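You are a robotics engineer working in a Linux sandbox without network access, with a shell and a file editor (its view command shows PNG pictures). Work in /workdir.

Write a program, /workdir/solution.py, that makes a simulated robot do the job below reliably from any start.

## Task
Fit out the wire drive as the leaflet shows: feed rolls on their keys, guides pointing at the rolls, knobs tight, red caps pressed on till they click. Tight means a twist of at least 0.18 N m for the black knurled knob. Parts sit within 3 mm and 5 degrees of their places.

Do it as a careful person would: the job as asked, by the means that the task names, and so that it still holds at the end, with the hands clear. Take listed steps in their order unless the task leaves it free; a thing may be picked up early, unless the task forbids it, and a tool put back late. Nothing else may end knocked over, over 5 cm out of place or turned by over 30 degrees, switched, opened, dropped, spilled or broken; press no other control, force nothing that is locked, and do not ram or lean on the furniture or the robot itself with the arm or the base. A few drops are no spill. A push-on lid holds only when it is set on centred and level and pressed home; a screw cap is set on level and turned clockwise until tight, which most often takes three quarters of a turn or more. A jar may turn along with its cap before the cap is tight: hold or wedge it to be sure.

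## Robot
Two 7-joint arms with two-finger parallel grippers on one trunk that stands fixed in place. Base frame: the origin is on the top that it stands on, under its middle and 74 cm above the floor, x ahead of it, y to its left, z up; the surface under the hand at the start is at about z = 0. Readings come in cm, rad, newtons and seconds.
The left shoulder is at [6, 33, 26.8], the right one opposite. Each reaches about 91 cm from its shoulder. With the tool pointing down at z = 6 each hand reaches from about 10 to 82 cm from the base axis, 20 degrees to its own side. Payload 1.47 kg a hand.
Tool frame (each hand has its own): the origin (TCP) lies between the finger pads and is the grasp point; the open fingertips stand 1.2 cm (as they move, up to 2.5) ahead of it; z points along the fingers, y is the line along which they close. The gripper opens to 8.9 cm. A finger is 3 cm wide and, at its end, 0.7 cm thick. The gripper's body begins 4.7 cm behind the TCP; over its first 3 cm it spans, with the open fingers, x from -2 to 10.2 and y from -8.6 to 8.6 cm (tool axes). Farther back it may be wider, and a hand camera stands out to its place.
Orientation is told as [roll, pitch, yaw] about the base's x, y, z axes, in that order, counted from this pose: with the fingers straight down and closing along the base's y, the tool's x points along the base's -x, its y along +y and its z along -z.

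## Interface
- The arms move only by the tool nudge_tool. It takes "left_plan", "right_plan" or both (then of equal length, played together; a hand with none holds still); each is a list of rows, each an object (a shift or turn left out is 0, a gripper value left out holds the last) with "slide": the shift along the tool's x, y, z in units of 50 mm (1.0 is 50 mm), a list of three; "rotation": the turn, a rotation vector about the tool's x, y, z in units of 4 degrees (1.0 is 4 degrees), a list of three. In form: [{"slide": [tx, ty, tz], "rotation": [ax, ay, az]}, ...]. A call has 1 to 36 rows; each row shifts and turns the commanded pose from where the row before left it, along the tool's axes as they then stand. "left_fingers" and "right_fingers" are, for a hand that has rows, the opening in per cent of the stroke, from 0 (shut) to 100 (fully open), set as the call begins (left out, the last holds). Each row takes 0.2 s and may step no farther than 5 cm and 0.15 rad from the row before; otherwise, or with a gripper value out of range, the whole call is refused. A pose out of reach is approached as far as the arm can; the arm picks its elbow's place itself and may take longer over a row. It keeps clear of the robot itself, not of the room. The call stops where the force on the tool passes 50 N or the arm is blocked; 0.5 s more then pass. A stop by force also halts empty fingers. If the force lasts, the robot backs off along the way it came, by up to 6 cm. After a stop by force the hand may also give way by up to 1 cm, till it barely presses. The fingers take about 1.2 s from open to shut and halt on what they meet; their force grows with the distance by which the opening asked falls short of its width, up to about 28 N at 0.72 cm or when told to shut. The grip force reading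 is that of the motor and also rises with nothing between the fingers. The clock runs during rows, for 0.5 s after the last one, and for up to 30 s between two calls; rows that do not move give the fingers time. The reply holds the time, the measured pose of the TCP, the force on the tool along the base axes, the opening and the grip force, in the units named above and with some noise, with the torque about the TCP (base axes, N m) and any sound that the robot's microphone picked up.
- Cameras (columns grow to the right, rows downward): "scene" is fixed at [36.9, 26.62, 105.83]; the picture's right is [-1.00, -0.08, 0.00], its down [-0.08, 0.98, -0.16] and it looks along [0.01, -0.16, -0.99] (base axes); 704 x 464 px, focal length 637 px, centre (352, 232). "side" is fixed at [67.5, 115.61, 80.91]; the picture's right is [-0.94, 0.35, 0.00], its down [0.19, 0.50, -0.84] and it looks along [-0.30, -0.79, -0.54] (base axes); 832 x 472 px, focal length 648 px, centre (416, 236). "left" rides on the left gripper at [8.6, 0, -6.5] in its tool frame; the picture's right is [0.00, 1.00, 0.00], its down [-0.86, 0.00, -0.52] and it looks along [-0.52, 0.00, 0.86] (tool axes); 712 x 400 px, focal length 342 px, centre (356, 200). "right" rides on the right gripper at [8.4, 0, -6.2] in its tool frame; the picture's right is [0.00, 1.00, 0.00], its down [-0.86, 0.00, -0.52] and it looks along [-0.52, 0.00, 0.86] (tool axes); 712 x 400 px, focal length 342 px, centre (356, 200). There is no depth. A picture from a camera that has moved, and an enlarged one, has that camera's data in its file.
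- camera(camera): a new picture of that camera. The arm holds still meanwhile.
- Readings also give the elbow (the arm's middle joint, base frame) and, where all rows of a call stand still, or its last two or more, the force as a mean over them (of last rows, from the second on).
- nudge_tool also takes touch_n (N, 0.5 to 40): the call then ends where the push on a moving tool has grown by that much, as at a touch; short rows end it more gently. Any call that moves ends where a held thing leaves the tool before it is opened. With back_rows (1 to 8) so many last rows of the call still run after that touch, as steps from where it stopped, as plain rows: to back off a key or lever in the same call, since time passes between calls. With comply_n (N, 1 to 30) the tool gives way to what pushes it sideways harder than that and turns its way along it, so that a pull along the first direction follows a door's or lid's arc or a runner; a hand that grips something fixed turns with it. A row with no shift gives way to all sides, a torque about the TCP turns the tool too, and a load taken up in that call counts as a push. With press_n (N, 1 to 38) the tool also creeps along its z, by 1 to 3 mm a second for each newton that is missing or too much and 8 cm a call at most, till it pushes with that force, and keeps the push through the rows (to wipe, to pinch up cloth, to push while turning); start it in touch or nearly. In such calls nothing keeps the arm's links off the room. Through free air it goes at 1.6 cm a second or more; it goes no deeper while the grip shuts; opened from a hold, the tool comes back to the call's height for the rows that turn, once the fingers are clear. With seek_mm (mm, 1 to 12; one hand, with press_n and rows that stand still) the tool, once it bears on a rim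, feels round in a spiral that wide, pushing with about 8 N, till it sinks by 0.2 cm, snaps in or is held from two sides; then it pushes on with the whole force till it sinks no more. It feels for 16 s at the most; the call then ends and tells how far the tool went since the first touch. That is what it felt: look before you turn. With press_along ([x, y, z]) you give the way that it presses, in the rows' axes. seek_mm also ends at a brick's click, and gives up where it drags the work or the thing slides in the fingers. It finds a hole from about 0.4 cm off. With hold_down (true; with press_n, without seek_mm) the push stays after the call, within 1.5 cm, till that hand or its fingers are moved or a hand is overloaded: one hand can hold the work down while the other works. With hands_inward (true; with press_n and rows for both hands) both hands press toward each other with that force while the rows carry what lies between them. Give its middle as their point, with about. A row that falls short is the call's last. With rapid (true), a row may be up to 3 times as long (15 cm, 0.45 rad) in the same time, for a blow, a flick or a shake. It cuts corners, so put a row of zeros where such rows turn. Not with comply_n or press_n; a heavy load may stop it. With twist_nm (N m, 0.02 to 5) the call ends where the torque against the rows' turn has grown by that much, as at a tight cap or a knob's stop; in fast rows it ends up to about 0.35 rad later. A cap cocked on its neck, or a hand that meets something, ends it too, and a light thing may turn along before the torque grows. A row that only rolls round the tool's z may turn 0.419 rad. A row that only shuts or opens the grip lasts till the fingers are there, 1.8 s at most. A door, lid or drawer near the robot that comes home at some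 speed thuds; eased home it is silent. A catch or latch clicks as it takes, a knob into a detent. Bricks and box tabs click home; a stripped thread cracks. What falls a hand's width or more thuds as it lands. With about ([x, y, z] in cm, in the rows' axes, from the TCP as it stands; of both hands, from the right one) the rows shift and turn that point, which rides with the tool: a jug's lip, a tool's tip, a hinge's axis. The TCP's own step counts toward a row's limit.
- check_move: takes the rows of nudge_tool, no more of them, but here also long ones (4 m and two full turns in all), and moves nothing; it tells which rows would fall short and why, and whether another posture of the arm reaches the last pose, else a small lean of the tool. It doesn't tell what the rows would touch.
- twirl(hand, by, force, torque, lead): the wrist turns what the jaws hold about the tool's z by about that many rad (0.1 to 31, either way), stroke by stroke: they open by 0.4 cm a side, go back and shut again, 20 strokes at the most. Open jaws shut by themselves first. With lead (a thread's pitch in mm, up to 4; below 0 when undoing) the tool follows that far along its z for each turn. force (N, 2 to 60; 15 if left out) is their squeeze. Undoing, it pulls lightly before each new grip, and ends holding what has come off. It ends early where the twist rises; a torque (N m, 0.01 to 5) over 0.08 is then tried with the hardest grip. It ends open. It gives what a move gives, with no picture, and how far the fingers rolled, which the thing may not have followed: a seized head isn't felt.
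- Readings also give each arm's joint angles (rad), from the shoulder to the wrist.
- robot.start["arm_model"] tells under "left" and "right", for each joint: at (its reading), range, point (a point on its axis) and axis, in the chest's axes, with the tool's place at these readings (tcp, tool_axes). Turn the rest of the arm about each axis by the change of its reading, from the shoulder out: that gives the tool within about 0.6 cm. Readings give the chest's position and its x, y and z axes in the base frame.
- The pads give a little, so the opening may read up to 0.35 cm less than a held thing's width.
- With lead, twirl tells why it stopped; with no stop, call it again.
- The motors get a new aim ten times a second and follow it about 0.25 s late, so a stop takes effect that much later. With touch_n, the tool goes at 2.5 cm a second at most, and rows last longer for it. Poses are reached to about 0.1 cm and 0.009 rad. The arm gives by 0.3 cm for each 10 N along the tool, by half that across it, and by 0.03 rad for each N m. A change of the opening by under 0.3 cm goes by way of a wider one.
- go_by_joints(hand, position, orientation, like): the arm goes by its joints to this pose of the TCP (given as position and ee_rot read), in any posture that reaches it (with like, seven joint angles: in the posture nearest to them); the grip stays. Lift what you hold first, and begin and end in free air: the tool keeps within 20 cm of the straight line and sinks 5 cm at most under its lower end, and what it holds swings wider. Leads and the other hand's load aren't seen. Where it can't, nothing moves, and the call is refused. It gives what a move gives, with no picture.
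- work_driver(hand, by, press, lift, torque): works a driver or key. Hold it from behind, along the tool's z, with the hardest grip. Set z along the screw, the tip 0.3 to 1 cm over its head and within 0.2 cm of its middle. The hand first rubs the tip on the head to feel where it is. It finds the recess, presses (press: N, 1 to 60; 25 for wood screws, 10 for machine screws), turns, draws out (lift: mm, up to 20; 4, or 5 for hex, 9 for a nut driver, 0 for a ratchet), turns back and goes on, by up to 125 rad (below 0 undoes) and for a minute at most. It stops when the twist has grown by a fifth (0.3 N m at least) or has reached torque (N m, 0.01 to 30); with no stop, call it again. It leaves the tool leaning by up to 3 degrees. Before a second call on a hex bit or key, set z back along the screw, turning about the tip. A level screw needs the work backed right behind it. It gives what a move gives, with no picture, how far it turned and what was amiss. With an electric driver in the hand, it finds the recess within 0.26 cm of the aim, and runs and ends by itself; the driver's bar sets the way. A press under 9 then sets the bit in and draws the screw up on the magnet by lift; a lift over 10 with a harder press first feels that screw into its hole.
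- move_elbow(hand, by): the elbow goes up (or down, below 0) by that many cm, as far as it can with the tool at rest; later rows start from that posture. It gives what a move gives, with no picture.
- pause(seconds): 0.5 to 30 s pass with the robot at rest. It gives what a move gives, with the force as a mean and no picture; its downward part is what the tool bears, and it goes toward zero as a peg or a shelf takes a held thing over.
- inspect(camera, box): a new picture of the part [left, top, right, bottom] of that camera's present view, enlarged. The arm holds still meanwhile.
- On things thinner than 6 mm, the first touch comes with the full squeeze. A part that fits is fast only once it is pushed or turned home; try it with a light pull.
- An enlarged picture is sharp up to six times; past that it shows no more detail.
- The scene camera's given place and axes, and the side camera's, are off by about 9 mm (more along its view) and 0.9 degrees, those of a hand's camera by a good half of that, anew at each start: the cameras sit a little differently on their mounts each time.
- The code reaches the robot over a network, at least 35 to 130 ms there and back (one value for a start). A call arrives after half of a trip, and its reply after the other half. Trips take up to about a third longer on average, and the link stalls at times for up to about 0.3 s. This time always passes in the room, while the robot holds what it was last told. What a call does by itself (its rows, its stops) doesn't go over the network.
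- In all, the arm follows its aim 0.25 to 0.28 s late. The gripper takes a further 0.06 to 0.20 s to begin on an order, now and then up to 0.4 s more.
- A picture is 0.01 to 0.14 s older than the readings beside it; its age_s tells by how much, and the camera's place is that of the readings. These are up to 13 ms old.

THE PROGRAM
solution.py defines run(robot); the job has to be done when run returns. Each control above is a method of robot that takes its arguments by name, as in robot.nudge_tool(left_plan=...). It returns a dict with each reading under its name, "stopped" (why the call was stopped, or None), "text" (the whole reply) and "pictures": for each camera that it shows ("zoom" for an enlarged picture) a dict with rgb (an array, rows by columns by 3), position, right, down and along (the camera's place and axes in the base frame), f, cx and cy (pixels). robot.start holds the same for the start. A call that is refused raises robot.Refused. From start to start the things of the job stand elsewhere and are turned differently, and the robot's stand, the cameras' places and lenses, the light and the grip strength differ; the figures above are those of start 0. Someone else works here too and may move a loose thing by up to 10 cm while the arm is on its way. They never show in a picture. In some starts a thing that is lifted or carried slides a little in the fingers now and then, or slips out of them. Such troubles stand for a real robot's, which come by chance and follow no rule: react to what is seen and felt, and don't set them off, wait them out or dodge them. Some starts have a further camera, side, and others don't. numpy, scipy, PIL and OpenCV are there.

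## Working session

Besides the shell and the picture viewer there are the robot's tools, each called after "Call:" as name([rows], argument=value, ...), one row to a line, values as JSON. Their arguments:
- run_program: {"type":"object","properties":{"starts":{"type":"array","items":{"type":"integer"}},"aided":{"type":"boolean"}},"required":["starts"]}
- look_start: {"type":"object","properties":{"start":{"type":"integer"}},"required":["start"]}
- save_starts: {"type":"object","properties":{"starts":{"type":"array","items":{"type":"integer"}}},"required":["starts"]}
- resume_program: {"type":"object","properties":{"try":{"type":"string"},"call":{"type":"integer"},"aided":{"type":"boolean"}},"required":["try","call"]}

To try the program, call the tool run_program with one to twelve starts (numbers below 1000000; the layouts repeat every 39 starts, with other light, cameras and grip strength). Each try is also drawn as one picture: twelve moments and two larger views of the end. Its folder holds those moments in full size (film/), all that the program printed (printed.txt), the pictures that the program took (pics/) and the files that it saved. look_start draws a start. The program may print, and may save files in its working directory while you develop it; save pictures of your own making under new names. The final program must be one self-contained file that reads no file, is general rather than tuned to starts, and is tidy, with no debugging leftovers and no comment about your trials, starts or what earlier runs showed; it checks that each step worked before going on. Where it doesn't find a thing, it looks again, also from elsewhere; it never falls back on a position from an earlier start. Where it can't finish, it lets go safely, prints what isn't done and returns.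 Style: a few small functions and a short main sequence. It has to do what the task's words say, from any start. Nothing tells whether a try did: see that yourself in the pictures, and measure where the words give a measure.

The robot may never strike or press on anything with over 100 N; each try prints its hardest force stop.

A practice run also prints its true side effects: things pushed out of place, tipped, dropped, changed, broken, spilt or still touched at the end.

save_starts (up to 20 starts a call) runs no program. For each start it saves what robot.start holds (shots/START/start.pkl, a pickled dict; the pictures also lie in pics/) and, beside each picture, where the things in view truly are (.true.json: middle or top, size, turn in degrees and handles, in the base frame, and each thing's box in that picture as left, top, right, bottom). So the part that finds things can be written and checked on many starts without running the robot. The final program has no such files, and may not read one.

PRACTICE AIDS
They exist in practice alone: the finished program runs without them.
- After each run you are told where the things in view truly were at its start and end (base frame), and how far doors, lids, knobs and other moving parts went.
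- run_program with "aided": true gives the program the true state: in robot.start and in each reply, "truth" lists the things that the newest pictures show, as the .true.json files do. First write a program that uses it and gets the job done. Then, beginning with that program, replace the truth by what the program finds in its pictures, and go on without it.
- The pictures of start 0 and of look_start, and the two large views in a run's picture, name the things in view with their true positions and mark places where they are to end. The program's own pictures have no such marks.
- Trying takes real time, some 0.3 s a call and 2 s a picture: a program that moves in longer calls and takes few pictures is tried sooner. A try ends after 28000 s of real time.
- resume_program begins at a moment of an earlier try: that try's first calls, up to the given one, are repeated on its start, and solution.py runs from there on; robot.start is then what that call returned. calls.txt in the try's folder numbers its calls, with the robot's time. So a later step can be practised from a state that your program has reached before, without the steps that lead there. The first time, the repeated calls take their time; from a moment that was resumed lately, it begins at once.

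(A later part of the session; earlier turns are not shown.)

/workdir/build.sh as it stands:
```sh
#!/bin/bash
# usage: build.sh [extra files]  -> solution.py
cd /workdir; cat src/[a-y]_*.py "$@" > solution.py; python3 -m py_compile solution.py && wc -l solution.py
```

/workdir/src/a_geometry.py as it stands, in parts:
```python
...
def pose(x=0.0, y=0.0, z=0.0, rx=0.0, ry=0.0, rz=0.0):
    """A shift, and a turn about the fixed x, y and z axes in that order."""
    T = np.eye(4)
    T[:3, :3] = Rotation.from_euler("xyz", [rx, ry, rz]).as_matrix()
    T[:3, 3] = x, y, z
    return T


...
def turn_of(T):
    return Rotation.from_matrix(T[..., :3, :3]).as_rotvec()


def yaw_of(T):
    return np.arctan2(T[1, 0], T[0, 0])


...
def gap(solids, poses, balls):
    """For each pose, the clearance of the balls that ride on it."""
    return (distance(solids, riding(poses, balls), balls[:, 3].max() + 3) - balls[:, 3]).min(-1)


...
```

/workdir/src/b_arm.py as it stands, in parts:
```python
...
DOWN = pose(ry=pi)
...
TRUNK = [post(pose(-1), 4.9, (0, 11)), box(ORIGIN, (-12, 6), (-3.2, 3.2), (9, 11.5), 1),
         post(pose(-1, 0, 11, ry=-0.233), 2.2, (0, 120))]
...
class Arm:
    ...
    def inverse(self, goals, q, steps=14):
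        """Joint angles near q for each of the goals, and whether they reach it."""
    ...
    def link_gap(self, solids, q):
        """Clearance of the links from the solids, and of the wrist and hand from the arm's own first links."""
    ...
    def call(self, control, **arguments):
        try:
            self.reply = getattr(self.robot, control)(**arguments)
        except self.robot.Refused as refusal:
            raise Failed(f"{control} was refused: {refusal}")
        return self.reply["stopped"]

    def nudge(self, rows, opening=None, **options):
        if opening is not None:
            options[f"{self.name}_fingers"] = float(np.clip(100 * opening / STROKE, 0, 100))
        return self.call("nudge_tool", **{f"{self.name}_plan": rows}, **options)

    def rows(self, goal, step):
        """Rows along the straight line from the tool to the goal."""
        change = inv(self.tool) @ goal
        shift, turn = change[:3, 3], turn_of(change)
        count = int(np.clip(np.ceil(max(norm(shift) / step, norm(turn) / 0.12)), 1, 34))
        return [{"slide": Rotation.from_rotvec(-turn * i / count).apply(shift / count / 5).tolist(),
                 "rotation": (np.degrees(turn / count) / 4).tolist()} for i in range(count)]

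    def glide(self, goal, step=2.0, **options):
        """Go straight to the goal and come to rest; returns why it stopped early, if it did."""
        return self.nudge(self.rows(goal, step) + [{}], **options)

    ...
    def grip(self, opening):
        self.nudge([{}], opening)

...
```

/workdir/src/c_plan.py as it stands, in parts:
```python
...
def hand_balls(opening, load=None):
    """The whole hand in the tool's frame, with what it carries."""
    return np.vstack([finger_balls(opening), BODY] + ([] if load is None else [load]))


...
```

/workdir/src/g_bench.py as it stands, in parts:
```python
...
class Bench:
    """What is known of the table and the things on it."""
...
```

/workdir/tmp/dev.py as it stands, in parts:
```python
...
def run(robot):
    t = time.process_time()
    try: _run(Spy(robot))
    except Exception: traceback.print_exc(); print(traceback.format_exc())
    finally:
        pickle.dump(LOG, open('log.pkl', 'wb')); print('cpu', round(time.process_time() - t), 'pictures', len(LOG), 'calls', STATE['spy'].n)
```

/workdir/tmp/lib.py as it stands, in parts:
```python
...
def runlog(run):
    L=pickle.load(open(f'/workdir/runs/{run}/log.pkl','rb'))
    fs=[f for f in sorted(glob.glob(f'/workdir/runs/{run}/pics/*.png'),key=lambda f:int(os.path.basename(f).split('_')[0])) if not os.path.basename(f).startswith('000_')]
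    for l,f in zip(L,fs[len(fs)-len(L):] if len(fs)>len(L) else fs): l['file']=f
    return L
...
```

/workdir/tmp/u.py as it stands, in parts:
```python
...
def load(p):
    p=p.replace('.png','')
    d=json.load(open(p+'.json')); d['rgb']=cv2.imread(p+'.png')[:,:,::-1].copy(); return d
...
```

```bash
cd /workdir && sed -i 's/except Exception: traceback.print_exc(); print(traceback.format_exc())/except Exception as e: print(repr(e), [f"{x.name}:{x.lineno}" for x in traceback.extract_tb(e.__traceback__)])/' tmp/dev.py && grep -E '#|twirl|stopped|seek' runs/010_start3/trace.txt | sed -e 's/  */ /g' -e 's/stopped in row \([0-9]*\).*/STOP \1/' | cut -c1-250 | head -120
```

```text
 # drive 0.878
 # calibration [-0.428 0.136 1.025 -0.017 0.003 -0.004 -0.412 0.921 -0.033] 0.023 [(0.91), (0.86), (0.88), (0.97), (0.97), (0.93)]
 # keys [270. 331.] [ 32.889 -16.603 7.8 0. 0. -44.918]
 # ===== 0 feed roll
 # close 0.961 102 [14.054 0.171 0. 0. 0. 49. ] true [14.1 0.1 0. 0. 0. 49. ] {'centre': [14.1, 0.1, 0.6], 'yaw': 49.0, 'tilt': 0}
 # keyway [14.054 0.171 0. 0. 0. 50. ] 85.928
 # at grasp [-0.064 -0.042 0.076 0.115 -0.286 -0.079]
 # held 0.922 102 [ 0.125 0.013 -0.087 0.059 -0.822 -0.069] cam [-0.024 -0.021 0.028 0.005 -0.043 -0.061] true {'centre': [14.0, 0.2, 0.6], 'yaw': 49.0, 'tilt': 0} exp [13.973 0.158 0.534]
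 # held 0.931 102 [ 0.048 -0.001 -0.107 -0.007 -0.182 -1.537] cam [-0.04 -0.008 -0.007 -0.002 0.002 0.023] true {'centre': [29.1, -15.6, 12.2], 'yaw': -135.0, 'tilt': 0} exp [ 29.148 -15.602 12.124]
 # down [-0.025 -0.025 -0.076 -0.115 0.115 -0.277]
 # seated 0.919 99 [ 0.034 -0.041 0.063 0. 0. -0. ] {'centre': [29.1, -15.5, 8.7], 'yaw': -135.0, 'tilt': 0} [ 29.14 -15.548 8.68 ]
 # ===== 1 feed roll
 # close 0.912 102 [ 18.47 -10.772 0. 0. 0. 20. ] true [ 18.5 -10.8 0. 0. 0. 20. ] {'centre': [18.5, -10.8, 0.6], 'yaw': 20.0, 'tilt': 0}
 # keyway [ 18.47 -10.772 0. 0. 0. 20. ] 21.351
 # at grasp [ 0.041 -0.056 0.026 0. -0.115 -0.031]
 # held 0.833 102 [-0.121 0.033 0.046 -0.115 -1.439 0.023] cam [-0.027 0.01 -0.007 0.038 0.068 0.017] true {'centre': [18.5, -10.8, 0.6], 'yaw': 20.0, 'tilt': 0} exp [ 18.389 -10.832 0.574]
 # held 0.971 102 [ 0.06 -0.019 -0.03 -0.325 -1.736 0.164] cam [ 0.024 -0.047 -0. -0.006 -0.048 0.018] true {'centre': [33.9, -20.5, 12.3], 'yaw': -74.0, 'tilt': 1} exp [ 33.966 -20.409 12.234]
77 nudge_tool {'touch_n': 5} 118.6 [33.99, -20.33, 10.82] [-0.003, 0.003, -1.814] [-0.9, 0.2, 0.3] [0.01, 0.02, -0.01] 3.55 STOP 26
 # down [-0.02 0.036 0.004 -0.063 0.235 -0.016]
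 # seated 0.949 98 [-0.041 0.055 0.036 0. 0. -0. ] {'centre': [34.0, -20.4, 8.7], 'yaw': -74.0, 'tilt': 0} [ 33.955 -20.349 8.68 ]
 # ===== 2 pressure roll
 # close 0.889 126 [30.074 -1.069 0. 0. 0. 65. ] true [30.1 -1.1 0. 0. 0. 65. ] {'centre': [30.1, -1.1, 0.6], 'yaw': 65.0, 'tilt': 0}
 # at grasp [ 0.069 0.008 -0.044 -0.229 -0.172 -0.007]
 # held 0.968 126 [ 0.013 -0.009 -0.039 0.188 0.894 0.963] cam [-0.002 -0.033 0.019 0.041 0.035 0.042] true {'centre': [30.1, -1.1, 0.6], 'yaw': 65.0, 'tilt': 0} exp [30.105 -1.019 0.644]
 # held 0.944 126 [-0.041 -0.002 0.011 0.12 0.49 0.458] cam [-0.015 -0.03 0.018 -0.011 0.036 -0.019] true {'centre': [31.8, -12.9, 12.2], 'yaw': 60.0, 'tilt': 1} exp [ 31.836 -12.835 12.244]
100 nudge_tool {'touch_n': 5} 147.4 [31.84, -12.78, 10.89] [0.002, -0.002, -2.091] [0.6, 0.0, 0.4] [-0.02, 0.03, 0.01] 3.55 STOP 26
 # down [ 0.07 0.018 0.074 -0.115 0.115 0.113]
 # seated 0.916 107 [0.13 0.023 0.145 0. 0. 0. ] {'centre': [31.8, -12.9, 8.7], 'yaw': 60.0, 'tilt': 0} [ 31.823 -12.857 8.68 ]
 # ===== 3 pressure roll
 # close 0.944 126 [ 16.35 6.631 0. 0. 0. -64. ] true [ 16.4 6.6 0. 0. 0. -64. ] {'centre': [16.4, 6.6, 0.6], 'yaw': -64.0, 'tilt': 0}
 # at grasp [ 0.033 -0.092 -0.094 -0. 0. -0.035]
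 # held 0.984 126 [ 0.07 0.021 0.01 0.043 0.647 -0.087] cam [-0.024 -0.005 0.034 0.012 0.029 0.053] true {'centre': [16.3, 6.6, 0.6], 'yaw': -64.0, 'tilt': 0} exp [16.27 6.67 0.704]
 # held 0.952 126 [ 0.071 -0.017 0.034 -0.152 0.483 0.982] cam [ 0.004 -0.037 0.033 -0.015 0.049 0.012] true {'centre': [36.6, -17.6, 12.0], 'yaw': -105.0, 'tilt': 0} exp [ 36.65 -17.591 12.114]
121 nudge_tool {'touch_n': 5} 169.1 [36.63, -17.6, 13.66] [0.003, -0.003, -2.354] [0.6, 0.0, -0.4] [-0.02, -0.01, 0.01] 3.57 STOP 6
 # down [-0.043 -0.02 2.844 0.063 -0.235 0.044]
 # held 0.952 126 [0.09 0.026 0.023 0.121 0.06 0.856] cam [ 0.013 -0.001 0.018 -0.063 0.029 0.013] true {'centre': [36.6, -17.6, 11.4], 'yaw': -105.0, 'tilt': 0} exp [ 36.63 -17.609 11.524]
123 nudge_tool {'press_n': 10, 'seek_mm': 3, 'press_along': [0.002999995500002147, -0.0029999820000323994, 0.9999910000269999]} 178.8 [36.63, -17.65, 10.7] [0.01, 0.019, -2.358] [-0.4, -0.6, -0.1] [0.01, -0.01, -0.01] 3.57 STOP 10
 # sought [-0.037 0.04 -0.115 1.041 0.656 -0.185]
 # seated 0.927 109 [-0.113 0.06 0.172 0. 0. 0. ] {'centre': [36.6, -17.7, 8.7], 'yaw': -105.0, 'tilt': 0} [ 36.638 -17.658 8.68 ]
 # ===== 4 green guide
 # close 0.989 93 [ 49.143 -22.927 0.2 0. 0. 45.184] true [ 49.117 -22.983 0.2 0. 0. 45. ] {'centre': [49.4, -22.7, 2.0], 'yaw': 45.0, 'tilt': 0}
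 # at grasp [ 0.123 0.029 -0.074 -0. 0. -0.113]
 # held 0.862 87 [-0.279 -0.014 0.254 -0.802 -0.674 -0.269] cam [ 0.037 -0.034 0.011 0.005 0.01 -0.009] true {'centre': [49.4, -22.7, 2.0], 'yaw': 46.0, 'tilt': 0} exp [ 49.24 -22.86 2.074]
 # held 0.828 87 [-0.207 0.023 0.234 0.315 -1.993 -1.092] cam [-0.005 -0.061 0.041 0.001 0.025 -0.031] true {'centre': [27.5, -11.2, 12.1], 'yaw': -45.0, 'tilt': 0} exp [ 27.31 -11.016 12.134]
145 nudge_tool {'touch_n': 5} 206.4 [27.37, -11.03, 11.93] [0.002, 0.002, 2.358] [0.2, 0.0, 1.3] [-0.02, 0.03, -0.01] 1.39 STOP 19
 # down [-0.035 0.041 1.074 -0.115 -0.115 0.022]
 # held 0.907 86 [-0.303 -0.034 0.273 -0.403 -1.898 0.461] cam [-0.025 -0.037 0.032 0.003 0.031 -0.049] true {'centre': [27.5, -11.2, 9.6], 'yaw': -45.0, 'tilt': 0} exp [ 27.37 -11.036 9.674]
147 nudge_tool {'press_n': 10, 'seek_mm': 3, 'press_along': [-0.0019999986666668114, -0.001999994666670933, 0.9999960000053336]} 211.2 [27.43, -11.2, 10.9] [0.0, 0.002, 2.358] [0.7, -0.7, -0.3] [0.02, -0.02, -0.03] 1.39 STOP 10
 # sought [ 0.127 -0.029 0.044 -0. -0.115 0.022]
 # seated 0.967 90 [-0.053 0.01 -0.086 0. 0. 0. ] {'centre': [27.6, -11.4, 8.6], 'yaw': -45.0, 'tilt': 0} [ 27.366 -11.095 8.6 ]
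 # ===== 5 white guide
 # close 0.953 85 [ 63.728 -23.924 0. 0. 0. -75.132] true [ 63.7 -23.9 0. 0. 0. -75. ] {'centre': [63.7, -23.9, 1.8], 'yaw': -75.0, 'tilt': 0}
 # at grasp [-0.015 0.005 0.036 -0.229 0.229 0.189]
 # held 0.835 85 [-0.095 -0.008 0.025 0.303 1.242 -0.182] cam [-0.041 -0.052 0.022 -0.012 0.061 -0.065] true {'centre': [63.7, -23.9, 1.8], 'yaw': -75.0, 'tilt': 1} exp [ 63.73 -23.922 1.774]
 # held 0.860 86 [-0.011 -0.023 -0.034 0.433 1.376 0.257] cam [-0.006 -0.058 0.038 0.008 0.035 0.039] true {'centre': [32.9, -16.6, 12.2], 'yaw': -45.0, 'tilt': 0} exp [ 32.83 -16.634 12.104]
 # down [-0.018 -0.001 -0.066 0.115 -0.286 -0.208]
 # seated 0.922 77 [ 0.014 0.02 -0.015 0. 0. 0. ] {'centre': [32.9, -16.6, 8.6], 'yaw': -45.0, 'tilt': 0} [ 32.889 -16.603 8.6 ]
 # ===== 6 brass guide
 # close 0.968 63 [ 54.76 -28.662 0.2 0. 0. 45.148] true [ 54.793 -28.607 0.2 0. 0. 45. ] {'centre': [55.5, -27.9, 2.0], 'yaw': 45.0, 'tilt': 0}
 # at grasp [-0.044 0.044 0.106 0.229 0.172 0.114]
 # held 0.924 66 [-0.145 0.023 0.085 0.306 -1.62 0.201] cam [-0.028 -0.015 0.007 0.033 0.01 0.066] true {'centre': [55.5, -27.9, 2.0], 'yaw': 45.0, 'tilt': 0} exp [ 54.762 -28.611 1.904]
 # held 0.894 66 [-0.172 0.012 0.15 0.146 -0.085 0.36 ] cam [ 0.03 -0.027 0.051 0.068 0.022 0.03 ] true {'centre': [37.7, -21.5, 12.2], 'yaw': 135.0, 'tilt': 0} exp [ 38.44 -22.146 12.174]
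192 nudge_tool {'touch_n': 5} 272.8 [38.42, -22.15, 10.76] [0.001, 0.001, 2.354] [-0.4, 0.1, 0.9] [0.04, 0.01, 0.01] 1.39 STOP 26
 # down [-0.037 0.027 -0.096 0.057 0.057 -0.208]
 # seated 0.966 59 [ 0.051 0.045 -0.175 0. 0. -0. ] {'centre': [37.7, -21.5, 8.6], 'yaw': 135.0, 'tilt': 0} [ 38.412 -22.111 8.6 ]
 # ===== 7 knob
 # close 0.771 83 [ 43.997 -35.395 0. 0. 0. 51. ] true [ 44. -35.4 0. 0. 0. 51. ] {'centre': [44.0, -35.4, 1.3], 'yaw': 51.0, 'tilt': 0}
 # at grasp [-0.084 0.093 0.035 -0.286 -0.115 0.018]
 # held 0.861 79 [-0.078 0.004 0.082 0.2 1.322 -0.963] cam [-0.001 -0.043 0.01 0.018 0.046 0.001] true {'centre': [43.9, -35.4, 1.3], 'yaw': 51.0, 'tilt': 0} exp [ 43.878 -35.349 1.285]
 # held 0.772 79 [-0.051 0.008 0.055 0.299 0.687 -1.091] cam [-0.03 -0.037 0.017 0.023 0.019 0.036] true {'centre': [29.2, -15.5, 14.1], 'yaw': 75.0, 'tilt': 0} exp [ 29.155 -15.474 14.045]
214 nudge_tool {'touch_n': 5} 300.0 [29.1, -15.51, 13.78] [0.005, -0.004, 2.36] [-0.4, -0.3, 0.9] [0.03, -0.04, 0.01] 2.54 STOP 23
 # down [0.017 0.072 0.605 0.342 0.134 0.137]
215 twirl {'hand': 'right', 'by': 31, 'force': 25, 'torque': 0.3, 'lead': 1.0} 364.6 [29.09, -15.61, 13.52] [0.018, 0.003, 0.257] [0.5, -0.1, 0.0] [-0.01, 0.01, 0.0] 3.84 None {'fingers rolled': 17.802, 'strokes': 7}
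 # twirled [ -0.018 0.077 0.345 0.367 0.979 -120.355]
 # seated 0.741 81 [ 0.003 -0.002 0.272 0. 0. -0. ] {'centre': [29.1, -15.6, 10.9], 'yaw': 137.0, 'tilt': 0} [ 29.14 -15.548 10.58 ]
 # ===== 8 knob
 # close 0.735 83 [ 54.006 -42.494 0. 0. 0. -151. ] true [ 54. -42.5 0. 0. 0. -151. ] {'centre': [54.0, -42.5, 1.3], 'yaw': -151.0, 'tilt': 0}
 # at grasp [-0.075 -0.059 -0.085 0.401 0.229 0.409]
 # held 0.785 79 [-0.077 0.002 0.146 -0.061 0.86 -0.092] cam [ 0. -0.033 0.035 -0.024 -0.063 0.012] true {'centre': [54.1, -42.5, 1.3], 'yaw': -151.0, 'tilt': 0} exp [ 54.09 -42.531 1.385]
 # held 0.772 79 [-0.061 -0.014 0.106 0.232 0.813 -0.869] cam [-0.013 -0.061 0.025 0.056 -0.012 0.044] true {'centre': [34.0, -20.4, 14.0], 'yaw': -105.0, 'tilt': 0} exp [ 34.004 -20.394 14.035]
236 nudge_tool {'touch_n': 5} 392.3 [33.95, -20.35, 13.86] [0.003, 0.001, 1.309] [-3.1, 0.6, 1.7] [0.04, 0.06, -0.02] 2.61 STOP 21
 # down [ 0.006 -0.016 0.685 -0.172 -0.057 -0.082]
237 twirl {'hand': 'right', 'by': 31, 'force': 25, 'torque': 0.3, 'lead': 1.0} 455.7 [33.88, -20.35, 13.64] [-0.005, 0.0, 0.077] [-0.3, 0.6, 0.9] [0.0, -0.03, -0.02] 3.87 None {'fingers rolled': 16.93, 'strokes': 6}
 # twirled [ 0.039 -0.066 0.465 0.286 0. -70.67 ]
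 # seated 0.793 82 [ 0.001 -0.01 0.293 0. 0. -0. ] {'centre': [33.9, -20.4, 10.9], 'yaw': 5.0, 'tilt': 0} [ 33.955 -20.349 10.58 ]
 # ===== 9 bridge
```

View /workdir/runs/010_start3/film.png

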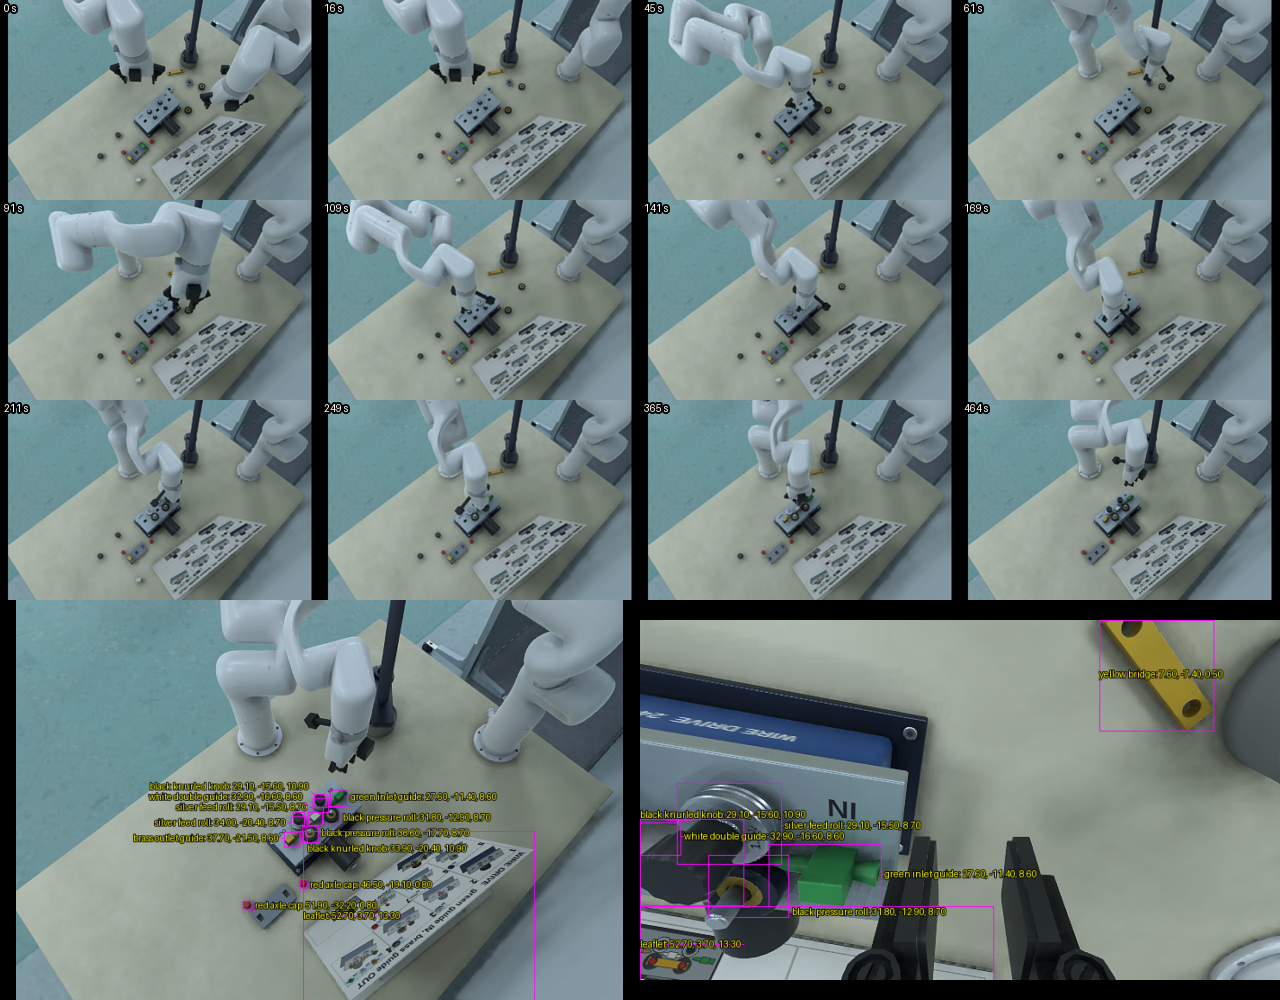

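```bash
cd /workdir && grep -A1 twirl runs/010_start3/trace.txt | grep "^   *['\"]" | cut -c1-500; sed -n '/===== 4/,/===== 5/p' runs/010_start3/trace.txt | grep -v '#' | sed -e 's/stopped in row \([0-9]*\).*/STOP \1/' | cut -c1-170; tail -5 runs/010_start3/trace.txt | cut -c1-200; tail -4 runs/010_start3/calls.txt | cut -c1-400; echo; sed -n '/===== 3/,/===== 4/p' runs/010_start0/trace.txt | sed -e 's/  */ /g' -e 's/stopped in row \([0-9]*\).*/STOP \1/' | cut -c1-330 | tail -16; tail -4 runs/010_start0/trace.txt | cut -c1-200;  tail -2 runs/010_start0/calls.txt | cut -c1-400; grep -E 'at grasp|down|sought|calib|keys' runs/010_start0/trace.txt | sed -e 's/  */ /g'
```

```text
      'time: 364.6\nleft_position: [-13.79, 52.81, 36.03]\nleft_ee_rot: [0.003, 0.0, -2.358]\nleft_force: [-0.2, 1.0, -0.5]\nleft_mean force: [0.07, -0.01, 0.02]\nleft_wrist_torque: [0.0, 0.02, -0.02]\nleft_width: 8.9\nleft_finger_force: 0.1\nleft_joint angles: [-2.34, -0.66, -0.01, 2.236, -0.007, 1.567, -1.566]\nleft_elbow: [15.66, 22.94, 53.21]\nright_position: [29.09, -15.61, 13.52]\nright_ee_rot: [0.018, 0.003,'
      'time: 455.7\nleft_position: [-13.79, 52.81, 36.03]\nleft_ee_rot: [0.003, 0.0, -2.358]\nleft_force: [0.4, 0.2, -0.9]\nleft_mean force: [0.09, 0.19, -0.17]\nleft_wrist_torque: [-0.01, -0.02, 0.02]\nleft_width: 8.9\nleft_finger_force: 0.1\nleft_joint angles: [-2.339, -0.66, -0.012, 2.236, -0.007, 1.567, -1.564]\nleft_elbow: [15.66, 22.94, 53.21]\nright_position: [33.88, -20.35, 13.64]\nright_ee_rot: [-0.005, 0.'
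127 nudge_tool {'right_fingers': 22.47191011235955} 183.7 [36.53, -17.71, 15.16] [0.01, 0.019, -2.358] [-0.4, -0.1, 0.2] [0.01, 0.0, -0.03] 2.02 None {}
128 go_by_joints {'hand': 'right'} 184.8 [36.55, -17.68, 19.04] [0.01, 0.023, -2.36] [0.5, -0.3, 0.6] [-0.02, 0.03, 0.01] 2.02 None {}
129 go_by_joints {'hand': 'right'} 186.3 [49.09, -22.96, 10.19] [-0.003, -0.002, -2.36] [-1.2, 0.6, -0.1] [-0.02, 0.01, 0.0] 2.02 None {}
130 nudge_tool {} 187.1 [49.06, -22.97, 10.27] [0.0, 0.0, -2.36] [-0.5, -0.3, -0.9] [-0.03, 0.0, 0.01] 2.02 None {}
131 camera {'camera': 'right'} pic 30
132 inspect {'camera': 'right', 'box': [231, 110, 497, 260]} pic 31
133 nudge_tool {} 188.6 [49.07, -22.98, 6.47] [0.0, 0.0, -2.351] [0.9, -0.4, -0.4] [-0.01, 0.0, -0.02] 2.02 None {}
134 nudge_tool {} 189.5 [49.12, -22.97, 5.57] [0.0, 0.0, -2.351] [-0.1, -0.2, -0.3] [0.0, -0.01, 0.02] 2.02 None {}
135 nudge_tool {'touch_n': 4} 191.3 [49.25, -22.86, 4.33] [0.0, 0.0, -2.351] [-0.2, -0.2, -0.1] [-0.01, 0.01, -0.02] 2.02 None {}
136 nudge_tool {'right_fingers': 0.0} 192.5 [49.24, -22.86, 4.33] [0.0, 0.0, -2.351] [-0.4, 0.0, -0.1] [0.03, -0.01, -0.01] 1.39 None {}
137 inspect {'camera': 'right', 'box': [199, 186, 533, 373]} pic 32
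138 nudge_tool {} 194.1 [49.27, -22.85, 5.56] [0.0, 0.0, -2.351] [-1.0, 1.2, -0.5] [0.01, 0.02, -0.01] 1.39 None {}
139 nudge_tool {} 195.4 [49.05, -22.99, 10.21] [0.0, 0.002, -2.36] [0.5, -0.7, -0.6] [0.04, -0.01, -0.07] 1.39 None {}
140 go_by_joints {'hand': 'right'} 196.6 [49.07, -23.09, 19.05] [0.001, 0.002, -2.36] [0.5, 0.2, -0.4] [-0.02, 0.02, 0.0] 1.39 None {}
141 go_by_joints {'hand': 'right'} 199.7 [27.31, -11.14, 16.84] [0.002, 0.002, 2.358] [1.1, 0.5, -0.5] [-0.02, -0.01, 0.0] 1.39 None {}
142 nudge_tool {} 200.9 [27.44, -11.12, 14.48] [-0.003, -0.005, 2.358] [-0.2, 0.6, -1.1] [0.02, -0.01, 0.0] 1.39 None {}
143 nudge_tool {} 201.9 [27.31, -11.01, 14.39] [0.002, 0.002, 2.358] [-0.1, -0.2, 0.3] [0.01, -0.01, 0.01] 1.39 None {}
144 inspect {'camera': 'right', 'box': [199, 186, 533, 373]} pic 33
145 nudge_tool {'touch_n': 5} 206.4 [27.37, -11.03, 11.93] [0.002, 0.002, 2.358] [0.2, 0.0, 1.3] [-0.02, 0.03, -0.01] 1.39 STOP 19
146 inspect {'camera': 'right', 'box': [199, 186, 533, 373]} pic 34
147 nudge_tool {'press_n': 10, 'seek_mm': 3, 'press_along': [-0.0019999986666668114, -0.001999994666670933, 0.9999960000053336]} 211.2 [27.43, -11.2, 10.9] [0.0, 0.002, 2
      'time: 211.2\nleft_position: [-13.79, 52.81, 36.03]\nleft_ee_rot: [0.003, 0.0, -2.358]\nleft_force: [0.5, 1.1, -0.2]\nleft_mean force: [0.06, -0.1, -0.01]\nleft_wri
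148 nudge_tool {'right_fingers': 22.47191011235955} 212.4 [27.44, -11.19, 10.9] [0.0, 0.002, 2.358] [-0.3, 0.3, -0.4] [-0.01, 0.05, -0.03] 1.99 None {}
149 nudge_tool {} 214.6 [27.45, -11.25, 15.41] [0.0, 0.002, 2.358] [-0.8, 0.9, -0.1] [0.01, 0.03, -0.01] 1.99 None {}
150 inspect {'camera': 'right', 'box': [219, 126, 505, 286]} pic 35
    # seated 0.793 82 [ 0.001 -0.01   0.293  0.     0.    -0.   ] {'centre': [33.9, -20.4, 10.9], 'yaw': 5.0, 'tilt': 0} [ 33.955 -20.349  10.58 ]
    # ===== 9 bridge
241 nudge_tool {'right_fingers': 26.96629213483146} 461.5 [33.84, -20.27, 18.1] [-0.005, 0.0, 0.077] [-0.7, 0.3, -0.1] [0.02, 0.03, 0.0] 2.34 None {}
242 go_by_joints {'hand': 'right'} 462.5 [33.9, -20.26, 21.21] [-0.005, -0.003, 0.079] [0.1, -0.3, 0.5] [0.0, -0.03, -0.05] 2.34 None {}
243 go_by_joints {'hand': 'right'} 463.9 [20.17, -9.87, 14.43] [0.018, 0.012, 0.97] [0.9, 0.8, 0.1] [-0.02, 0.0, -0.02] 2.34 None {}
240 459.1 s inspect
241 461.5 s nudge_tool
242 462.5 s go_by_joints
243 463.9 s go_by_joints

117 nudge_tool {} 158.7 [31.88, 12.96, 14.46] [0.0, 0.0, 2.614] [0.5, -0.1, -0.6] [-0.01, 0.0, 0.0] 3.7 None {}
118 nudge_tool {} 159.7 [31.85, 12.85, 14.31] [0.0, 0.0, 2.614] [0.7, -0.6, -0.9] [-0.02, -0.01, -0.02] 3.7 None {}
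119 inspect {'camera': 'left', 'box': [212, 192, 498, 353]} pic 30
 # held 0.984 128 [ 0.278 -0.035 -0.103 0.238 0.651 0.395] cam [ 0.134 -0.083 -0.022 0.159 0.052 0.024] true {'centre': [31.9, 12.8, 12.2], 'yaw': 135.0, 'tilt': 0} exp [31.85 12.85 12.174]
120 nudge_tool {'touch_n': 5} 161.6 [32.01, 12.9, 13.85] [0.0, 0.0, 2.614] [-0.9, 0.4, -0.6] [0.03, 0.0, 0.01] 3.7 STOP 6
 # down [-0.082 -0.071 3.034 0. 0. -0.243]
121 inspect {'camera': 'left', 'box': [212, 192, 498, 353]} pic 31
 # held 0.992 128 [ 0.296 -0.045 -0.1 0.285 0.581 -0.173] cam [ 0.137 -0.093 -0.003 0.145 0.045 0.013] true {'centre': [32.1, 12.9, 11.7], 'yaw': 135.0, 'tilt': 0} exp [32.01 12.9 11.714]
122 nudge_tool {'press_n': 10, 'seek_mm': 3, 'press_along': [1.2246467991473535e-16, -0.0, 1.0000000000000002]} 171.9 [32.14, 12.68, 13.21] [-0.011, -0.016, 2.629] [1.2, 1.1, 0.2] [0.03, -0.04, -0.03] 3.7 STOP 10
 'time: 171.9\nleft_position: [32.14, 12.68, 13.21]\nleft_ee_rot: [-0.011, -0.016, 2.629]\nleft_force: [1.2, 1.1, 0.2]\nleft_mean force: [-1.19, -0.09, 7.2]\nleft_wrist_torque: [0.03, -0.04, -0.03]\nleft_width: 3.7\nleft_finger_force: 27.9\nleft_joint angles: [0.641, -0.314, 0.026, 2.655, 0.0, 0.819, 0.152]\nleft_elbow: [2.8, 35
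 # sought [-0.279 -0.024 2.395 -0.371 -1.049 0.615]
123 nudge_tool {'left_fingers': 47.19101123595505} 173.4 [32.14, 12.68, 13.21] [-0.011, -0.016, 2.629] [-0.3, -0.7, -0.4] [0.01, 0.0, -0.02] 4.24 None {}
124 nudge_tool {} 175.6 [32.07, 12.67, 17.65] [-0.011, -0.016, 2.63] [0.2, -0.4, 0.0] [0.0, 0.02, 0.06] 4.24 None {}
125 inspect {'camera': 'left', 'box': [240, 122, 468, 250]} pic 32
 # seated 0.370 108 [ 0.069 0.003 -0.093 0. 0. -0. ] {'centre': [32.1, 12.7, 11.2], 'yaw': 135.0, 'tilt': 35} [31.902 12.908 8.68 ]
 # ===== 4 green guide
    # held 0.861 79 [-0.198 -0.004 -0.016  0.134  0.462  0.426] cam [-0.04  -0.055  0.017  0.026 -0.022  0.062] true {'centre': [13.3, 15.2, 1.3], 'yaw': -151.0, 'tilt': 0} exp [13.262 15.248  1.185]
207 nudge_tool {} 280.1 [13.32, 15.2, 5.18] [0.002, 0.007, 0.503] [0.1, 0.3, -0.3] [-0.02, 0.02, 0.0] 2.6 None {}
208 nudge_tool {} 281.5 [13.36, 15.24, 9.91] [-0.001, 0.0, 0.502] [-0.9, -0.1, 0.9] [0.01, 0.01, -0.02] 2.6 None {}
209 go_by_joints {'hand': 'left'} 283.4 [30.95, -0.3, 19.38] [-0.691, 0.449, 1.396] [1.3, 0.9, -0.3] [0.02, 0.0, 0.0] 2.6 None {}
208 281.5 s nudge_tool
209 283.4 s go_by_joints
 # calibration [-0.024 0.109 -0.94 -0.001 0.001 0.01 0.343 -1.267 -0.015] 0.014 [(0.97), (0.94), (0.97), (0.97), (0.97), (0.95)]
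 # keys [269. 333.] [ 32.962 16.656 7.8 0. 0. -134.986]
 # at grasp [ 0.041 -0.012 0.116 0.115 -0.115 -0.01 ]
 # down [-0.034 0.063 1.014 -0.081 -0.081 0.058]
 # sought [ 0.064 0.08 -0.206 -0.203 0.365 0.229]
 # at grasp [ 0.052 -0.017 0.046 0.115 0. 0.102]
 # down [-0.03 -0.093 1.074 0.115 -0.172 0.194]
 # sought [ 0.094 -0.147 -0.076 0.286 -0.115 0.194]
 # at grasp [-0.022 -0.019 -0.034 0. 0.115 0.117]
 # down [ 0.067 -0.091 2.814 -0.099 0.057 -0.117]
 # sought [ 0.057 -0.107 0.034 0.321 0.212 0.285]
 # at grasp [-0.073 -0.04 -0.024 0. 0.229 0.076]
 # down [-0.082 -0.071 3.034 0. 0. -0.243]
 # sought [-0.279 -0.024 2.395 -0.371 -1.049 0.615]
 # at grasp [ 0.043 -0.069 0.006 0.172 0. -0.139]
 # down [ 0.036 -0.039 0.834 -0.115 -0.229 -0.232]
 # sought [ 0.02 -0.038 -0.016 0.802 -0.286 -0.518]
 # at grasp [-0.007 0.003 0.166 0.115 0. 0.077]
 # down [-0.026 -0.036 0.094 0.115 0.115 -0.003]
 # at grasp [-0.031 -0.024 -0.041 0.112 0.114 -0.235]
 # down [-0.005 -0.141 1.049 0.111 0.172 0.084]
 # sought [-0.041 0.028 0.053 -0.388 0.573 -0.018]
 # at grasp [ 0.074 0.054 0.115 0.286 -0.401 -0.278]
```

```bash
cd /workdir && export OMP_NUM_THREADS=1 && cat > tmp/t15.py <<'EOF'
from t6 import *
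for s in (0,):
    L=runlog(f'010_start{s}'); M=None
    for l in L:
        if l['tool'] is None: continue
        j=json.load(open(l['file'][:-4]+'.json')); T=np.eye(4); T[:3,:3]=np.transpose([j[k] for k in('right','down','along')]); T[:3,3]=j['position']
        m=inv(l['tool'])@T
        if M is None: M=m; print(j)
        d=l['tool'][:3,:3]@(m[:3,3]-M[:3,3])
        print(l['k'],l['tool'][:3,3],round(np.degrees(yaw_of(l['tool']))),m[:3,3].round(2),np.degrees(turn_of(m@inv(M))).round(2),j.get('age_s'))
EOF
python3 tmp/t15.py | sed -e 's/  */ /g'
```

```text
{'position': [29.72, 24.53, 22.77], 'right': [0.6967, 0.7173, -0.002], 'down': [0.6143, -0.5953, 0.5179], 'along': [0.3703, -0.3621, -0.8555], 'f': 466.7, 'cx': 437.2, 'cy': 203.4, 'age_s': 0.02}
2 [35.86 18.48 16.31] 136 [ 8.61 0.05 -6.48] [-0. 0. -0.] 0.02
3 [34.44 13.01 16.27] -164 [ 8.56 -0.03 -6.45] [ 0.02 -0.09 -0.04] 0.024
4 [31.11 16.28 16.28] -104 [ 8.57 -0.09 -6.47] [ 0.1 -0.16 -0.05] 0.048
5 [36.6 17.86 16.3 ] -44 [ 8.68 -0.05 -6.49] [ 0.15 -0.06 0.02] 0.038
6 [35.39 13.29 16.27] 16 [ 8.68 0.02 -6.46] [ 0.09 0.02 -0.01] 0.042
7 [31.31 17.26 16.27] 76 [ 8.67 0.06 -6.51] [-0.02 0.05 -0.01] 0.045
9 [33.34 35.17 8.73] 98 [ 8.61 0.07 -6.48] [ 0.05 -0. 0.03] 0.038
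10 [33.34 35.17 8.73] 98 [ 8.61 0.07 -6.48] [ 0.05 -0. 0.03] 0.038
11 [33.33 35.28 2.61] 98 [ 8.63 0.07 -6.47] [-0.03 -0.03 0. ] 0.027
12 [34.06 20.36 14.41] 89 [ 8.64 0.05 -6.47] [-0.04 0.07 -0.08] 0.044
13 [34. 20.33 11.83] 89 [ 8.65 0.07 -6.46] [-0.03 0.02 -0.07] 0.042
14 [33.89 20.44 15.14] 89 [ 8.66 0.08 -6.48] [-0.02 0.06 0.01] 0.042
15 [42.19 35.27 8.74] -4 [ 8.67 -0.02 -6.48] [ 0.1 0.04 -0.05] 0.033
16 [42.19 35.27 8.74] -4 [ 8.67 -0.02 -6.48] [ 0.1 0.04 -0.05] 0.043
17 [42.35 35.31 2.69] -4 [ 8.72 -0.01 -6.47] [ 0.08 -0.04 -0.05] 0.033
18 [29.22 15.54 14.29] 108 [ 8.63 0.07 -6.48] [-0.04 0.03 -0.07] 0.047
19 [29.22 15.7 11.89] 108 [ 8.63 0.08 -6.49] [0.04 0.02 0.02] 0.042
20 [29.08 15.8 15.19] 108 [ 8.61 0.09 -6.48] [0.03 0.05 0.01] 0.019
21 [46.71 25.52 8.72] 72 [ 8.65 0.06 -6.48] [-0.03 0.06 -0.06] 0.048
22 [46.71 25.52 8.72] 72 [ 8.65 0.06 -6.48] [-0.03 0.06 -0.06] 0.025
23 [46.73 25.5 2.78] 72 [ 8.68 0.09 -6.47] [ 0.01 -0.01 -0.08] 0.024
24 [36.72 17.7 14.37] 120 [ 8.58 0.08 -6.48] [-0.06 -0.08 0.03] 0.022
25 [36.6 17.7 13.63] 120 [ 8.62 0.09 -6.46] [-0.06 -0.07 -0.07] 0.019
26 [36.55 17.69 15.34] 120 [ 8.59 0.1 -6.47] [ 0.06 -0.06 0.01] 0.041
27 [58.02 29.33 8.72] 141 [ 8.61 0.06 -6.46] [-0. -0.1 0.01] 0.045
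28 [58.02 29.33 8.72] 141 [ 8.62 0.06 -6.46] [-0. -0.11 -0. ] 0.042
29 [58.07 29.28 2.76] 141 [ 8.58 0.06 -6.47] [-0.02 -0.1 -0.02] 0.027
30 [31.85 12.85 14.31] -30 [ 8.71 -0.05 -6.51] [ 0.15 -0.07 -0.07] 0.028
31 [32.01 12.9 13.85] -30 [ 8.71 -0.06 -6.49] [ 0.14 -0.08 -0.08] 0.018
32 [32.07 12.67 17.65] -29 [ 8.67 -0.03 -6.45] [ 0.09 -0.02 0. ] 0.032
33 [31.23 -1.01 10.07] -17 [ 8.7 -0.01 -6.5 ] [0.14 0.02 0.02] 0.039
34 [31.23 -1.01 10.07] -17 [ 8.7 -0.01 -6.49] [0.14 0.02 0.02] 0.049
35 [31.36 -0.87 4.03] -17 [ 8.7 -0. -6.45] [ 0.14 -0.03 0.03] 0.028
36 [38.58 22.14 14.34] 45 [ 8.69 0.03 -6.46] [ 0.02 0.04 -0. ] 0.021
37 [38.44 22.18 11.69] 45 [ 8.71 0.05 -6.48] [ 0.02 0.02 -0.01] 0.046
38 [38.36 22.38 15.21] 44 [ 8.67 0.06 -6.5 ] [ 0.01 0.01 -0. ] 0.037
39 [33.81 -7.96 11.16] 36 [ 8.68 0.07 -6.49] [0.08 0. 0.01] 0.042
40 [33.81 -7.96 11.16] 36 [ 8.68 0.07 -6.5 ] [0.08 0. 0.01] 0.019
41 [33.89 -8.02 4.99] 35 [ 8.7 0.02 -6.47] [ 0.03 0.01 -0.05] 0.021
42 [32.99 16.71 15.42] 45 [ 8.7 0.1 -6.44] [ 0.24 -0.04 -0.14] 0.028
43 [33.05 16.8 16.61] 45 [ 8.68 0.05 -6.46] [ 0.1 -0. -0.02] 0.034
44 [10.8 2.8 10.95] 40 [ 8.7 0.07 -6.46] [ 0.11 -0.01 -0.01] 0.02
45 [10.8 2.8 10.95] 40 [ 8.7 0.07 -6.46] [ 0.11 -0. -0.01] 0.05
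46 [9.96 2.07 5.14] 40 [ 8.7 0.07 -6.5 ] [ 0.11 -0.02 0.01] 0.049
47 [27.88 11.5 15.46] 45 [ 8.66 0.02 -6.49] [ 0.06 0.02 -0.07] 0.047
48 [27.92 11.4 12.94] 45 [ 8.69 0.07 -6.49] [0.1 0. 0.04] 0.025
49 [27.72 11.58 16.44] 45 [ 8.68 0.06 -6.49] [ 0.08 -0.02 -0.05] 0.032
50 [13.29 15.19 9.91] -151 [ 8.56 0. -6.48] [ 0.07 -0.13 -0.03] 0.027
51 [13.29 15.19 9.91] -151 [ 8.57 -0.01 -6.48] [ 0.07 -0.13 -0.04] 0.027
52 [13.24 15.25 3.78] -151 [ 8.54 -0.03 -6.46] [ 0.02 -0.14 -0.03] 0.05
```

```bash
cd /workdir && export OMP_NUM_THREADS=1 && cat > tmp/ex6.py <<'EOF'
import pickle
np.set_printoptions(precision=2, suppress=True, linewidth=170)
def note(*a): pass
def extra(r): return [l for l in r['text'].split('\n') if not l.startswith(('left_','right_','chest','time')) and 'joints allow' not in l]
def run(robot):
    now=robot.start
    robot.start={**pickle.load(open('/workdir/shots/3/start.pkl','rb'))}
    b=Bench(robot); o,h=b.hands
    h.nudge([{}]); o.reply=h.reply
    base=h.tool
    def row(x=0,y=0,z=0): return {'slide':[x/5,y/5,z/5]}
    c=np.zeros(3)
    def go(tag,rows,**k):
        h.nudge(rows,**k)
        for r in rows: c[:]+=np.array(r.get('slide',[0,0,0]))*5
        d=inv(base)@h.tool
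        print(tag,d[:3,3]-c,(turn_of(d)*1000).round(),end=' | ')
    for rep in range(2):
        go('still',[{}]);go('still',[{}]*5)
        go('up',[row(z=-2)]*2+[{}]);go('still',[{}]*5)
        go('down',[row(z=2)]*2+[{}]);go('still',[{}]*5)
        go('up',[row(z=-.2)]*15+[{}]);go('downT',[row(z=.2)]*5+[{}],touch_n=5);go('downT',[row(z=.2)]*5+[{}],touch_n=5);go('down',[row(z=.2)]*5+[{}])
        for i in range(4): go('x',[row(x=.04),{}])
        for i in range(4): go('-x',[row(x=-.04),{}])
        for i in range(3): go('y',[row(y=.06),{}])
        for i in range(3): go('-y',[row(y=-.06),{}])
        print()
    T=pose(z=-4.5)@base
    h.glide(T,.5,touch_n=5)
    h.call('twirl',hand=h.name,by=31,force=25,torque=.3,lead=1.0); print(extra(h.reply),h.reply['time'])
    h.glide(pose(z=9)@h.tool); h.grip(2.4)
    for yaw in (0.97,1.82,2.6):
        for x,y in ((16,-9),(12,-8),(10,-8),(8,-7.5),(6,-9)):
            try:
                r=robot.go_by_joints(hand='right',position=[x,y,9],orientation=[0,0,yaw+pi]); h.reply=r; res='ok'
            except robot.Refused as e: res='refused'
            G=pose(x,y,9,rz=yaw+pi)@DOWN
            print(yaw,x,y,res,gap(TRUNK,G[None],hand_balls(2.4)),h.link_gap(TRUNK,h.inverse(G[None],h.q)[0]), '' if res=='ok' else robot.check_move(right_plan=h.rows(G,3))['text'][:260])
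        robot.go_by_joints(hand='right',position=[18,-9,18],orientation=[0,0,yaw+pi])
EOF
./build.sh tmp/ex6.py
```

```text
1096 solution.py
```

Call:
resume_program(try="010_start3", call=240)

```text
start 3: the program ran to its end; ended at 609 s after 72 calls; force stops 0; side effects: none; picture: runs/011_start3/film.png
truly, at the start (base frame, cm): silver feed roll middle [14.1, 0.1, 0.6], turned 49.0 degrees; black pressure roll middle [30.1, -1.1, 0.6], turned 65.0 degrees; silver feed roll middle [18.5, -10.8, 0.6], turned 20.0 degrees; black pressure roll middle [16.4, 6.6, 0.6], turned -64.0 degrees; yellow bridge middle [7.6, -7.4, 0.5], turned 104.0 degrees; green inlet guide middle [49.4, -22.7, 2.0], turned 45.0 degrees; white double guide middle [63.7, -23.9, 1.8], turned -75.0 degrees; brass outlet guide middle [55.5, -27.9, 2.0], turned 45.0 degrees; black knurled knob middle [44.0, -35.4, 1.3], turned 51.0 degrees; red axle cap middle [46.5, -19.1, 0.8], turned 21.0 degrees; black knurled knob middle [54.0, -42.5, 1.3], turned -151.0 degrees; red axle cap middle [51.9, -32.2, 0.8], turned 86.0 degrees; leaflet middle [52.7, 3.7, 13.3], turned -53.0 degrees
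truly, at the end (base frame, cm): silver feed roll middle [29.1, -15.6, 8.7], turned -135.0 degrees; black pressure roll middle [31.8, -12.9, 8.7], turned 60.0 degrees; silver feed roll middle [33.9, -20.4, 8.7], turned -73.0 degrees; black pressure roll middle [36.6, -17.7, 8.7], turned -105.0 degrees; yellow bridge middle [7.6, -7.4, 0.5], turned 104.0 degrees; green inlet guide middle [27.6, -11.4, 8.6], turned -45.0 degrees; white double guide middle [32.9, -16.6, 8.6], turned -45.0 degrees; brass outlet guide middle [37.7, -21.4, 8.6], turned 135.0 degrees; black knurled knob middle [29.1, -15.6, 10.9], turned 137.0 degrees; red axle cap middle [46.5, -19.1, 0.8], turned 21.0 degrees; black knurled knob middle [33.9, -20.4, 10.7], turned -175.0 degrees; red axle cap middle [51.9, -32.2, 0.8], turned 86.0 degrees; leaflet middle [52.7, 3.7, 13.3], turned -53.0 degrees
 | up [-0.24 -0.06 -0.08] [-0. -0.  0.] | still [-0.23 -0.06 -0.06] [-0. -0.  0.] | down [-0.09 -0.07 -0.01] [-0. -0.  0.] | still [-0.1  -0.06 -0.  ] [-0. -0.  0.] | up [-0.06 -0.17 -0.01] [-0. -0.  0.] | downT [-0.04 -0.15 -0.03] [-0. -0.  0.] | downT [-0.09 -0.07 -0.01] [-0. -0.  0.] | down [-0.13 -0.07 -0.  ] [-0. -0.  0.] | x [-0.18 -0.07 -0.01] [-0. -0.  0.] | x [-0.11 -0.08 -0.05] [-0. -0.  0.] | x [-0.05 -0.07 -0.03] [-0. -0.  0.] | x [-0.09 -0.07 -0.03] [-0. -0.  0.] | -x [-0.05 -0.07 -0.03] [-0. -0.  0.] | -x [-0.1  -0.07 -0.03] [-0. -0.  0.] | -x [-0.06 -0.07 -0.03] [-0. -0.  0.] | -x [-0.02 -0.07 -0.03] [-0. -0.  0.] | y [-0.02 -0.02 -0.11] [-0. -0.  0.] | y [-0.02 -0.08 -0.11] [-0. -0.  0.] | y [-0.05 -0.05 -0.02] [-0. -0.  0.] | -y [-0.01 -0.1  -0.01] [-0. -0.  0.] | -y [-0.01 -0.04 -0.01] [-0. -0.  0.] | -y [-0.03 -0.08  0.01] [-0. -0.  0.] | 
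still [-0.03 -0.08  0.  ] [-0. -0.  0.] | still [-0.03 -0.08  0.  ] [-0. -0.  0.] | up [-0.06 -0.12 -0.04] [-2. -0.  0.] | still [-0.06 -0.12 -0.01] [-0. -0.  0.] | down [-0.09 -0.08 -0.06] [-0. -0.  0.] | still [-0.08 -0.09 -0.08] [-0. -0.  0.] | up [-0.05 -0.15  0.04] [-0. -0.  0.] | downT [-0.11 -0.08  0.01] [-2. -0.  0.] | downT [-0.12 -0.06 -0.05] [-0. -0.  0.] | down [-0.09 -0.05 -0.05] [-0. -0.  0.] | x [-0.14 -0.05 -0.06] [-0. -0.  0.] | x [-0.1  -0.04 -0.07] [-0. -0.  0.] | x [-0.02 -0.05 -0.08] [-0. -0.  0.] | x [-0.06 -0.05 -0.08] [-0. -0.  0.] | -x [-0.06 -0.05  0.07] [-0. -0.  0.] | -x [-0.02 -0.05  0.06] [-0. -0.  0.] | -x [-0.07 -0.05  0.07] [-0. -0.  0.] | -x [-0.01 -0.07 -0.06] [-0. -0.  0.] | y [-0.01 -0.13 -0.05] [-0. -0.  0.] | y [-0.02 -0.07 -0.05] [-0. -0.  0.] | y [-0.07 -0.1  -0.03] [-0. -0.  0.] | -y [-0.07 -0.04 -0.04] [-0. -0.  0.] | -y [-0.07 -0.06 -0.05] [-0. -0.  0.] | -y [-0.06 -0.11 -0.03] [-0. -0.  0.] | 
['fingers rolled: 15.708', 'strokes: 6'] 584.9
0.97 16 -9 ok [3.] [4.] 
0.97 12 -8 ok [2.97] [4.] 
0.97 10 -8 ok [1.68] [4.] 
0.97 8 -7.5 ok [0.85] [4.] 
0.97 6 -9 ok [1.95] [4.] 
1.82 16 -9 ok [3.] [4.] 
1.82 12 -8 ok [3.] [4.] 
1.82 10 -8 ok [2.6] [4.] 
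1.82 8 -7.5 ok [2.3] [4.] 
1.82 6 -9 ok [1.13] [4.] 
2.6 16 -9 ok [3.] [4.] 
2.6 12 -8 ok [2.3] [4.] 
2.6 10 -8 ok [0.66] [4.] 
2.6 8 -7.5 refused [-1.1] [4.] right hand would fall short: row 1 (row 1: the arm would meet the robot's body; short by 0.4 cm and 0.0 rad; no clear posture reaches the last pose from here; it does with the tool turned by [-0.07, 0.262, 0.0] rad about the base axes)
2.6 6 -9 ok [-0.43] [4.]
```

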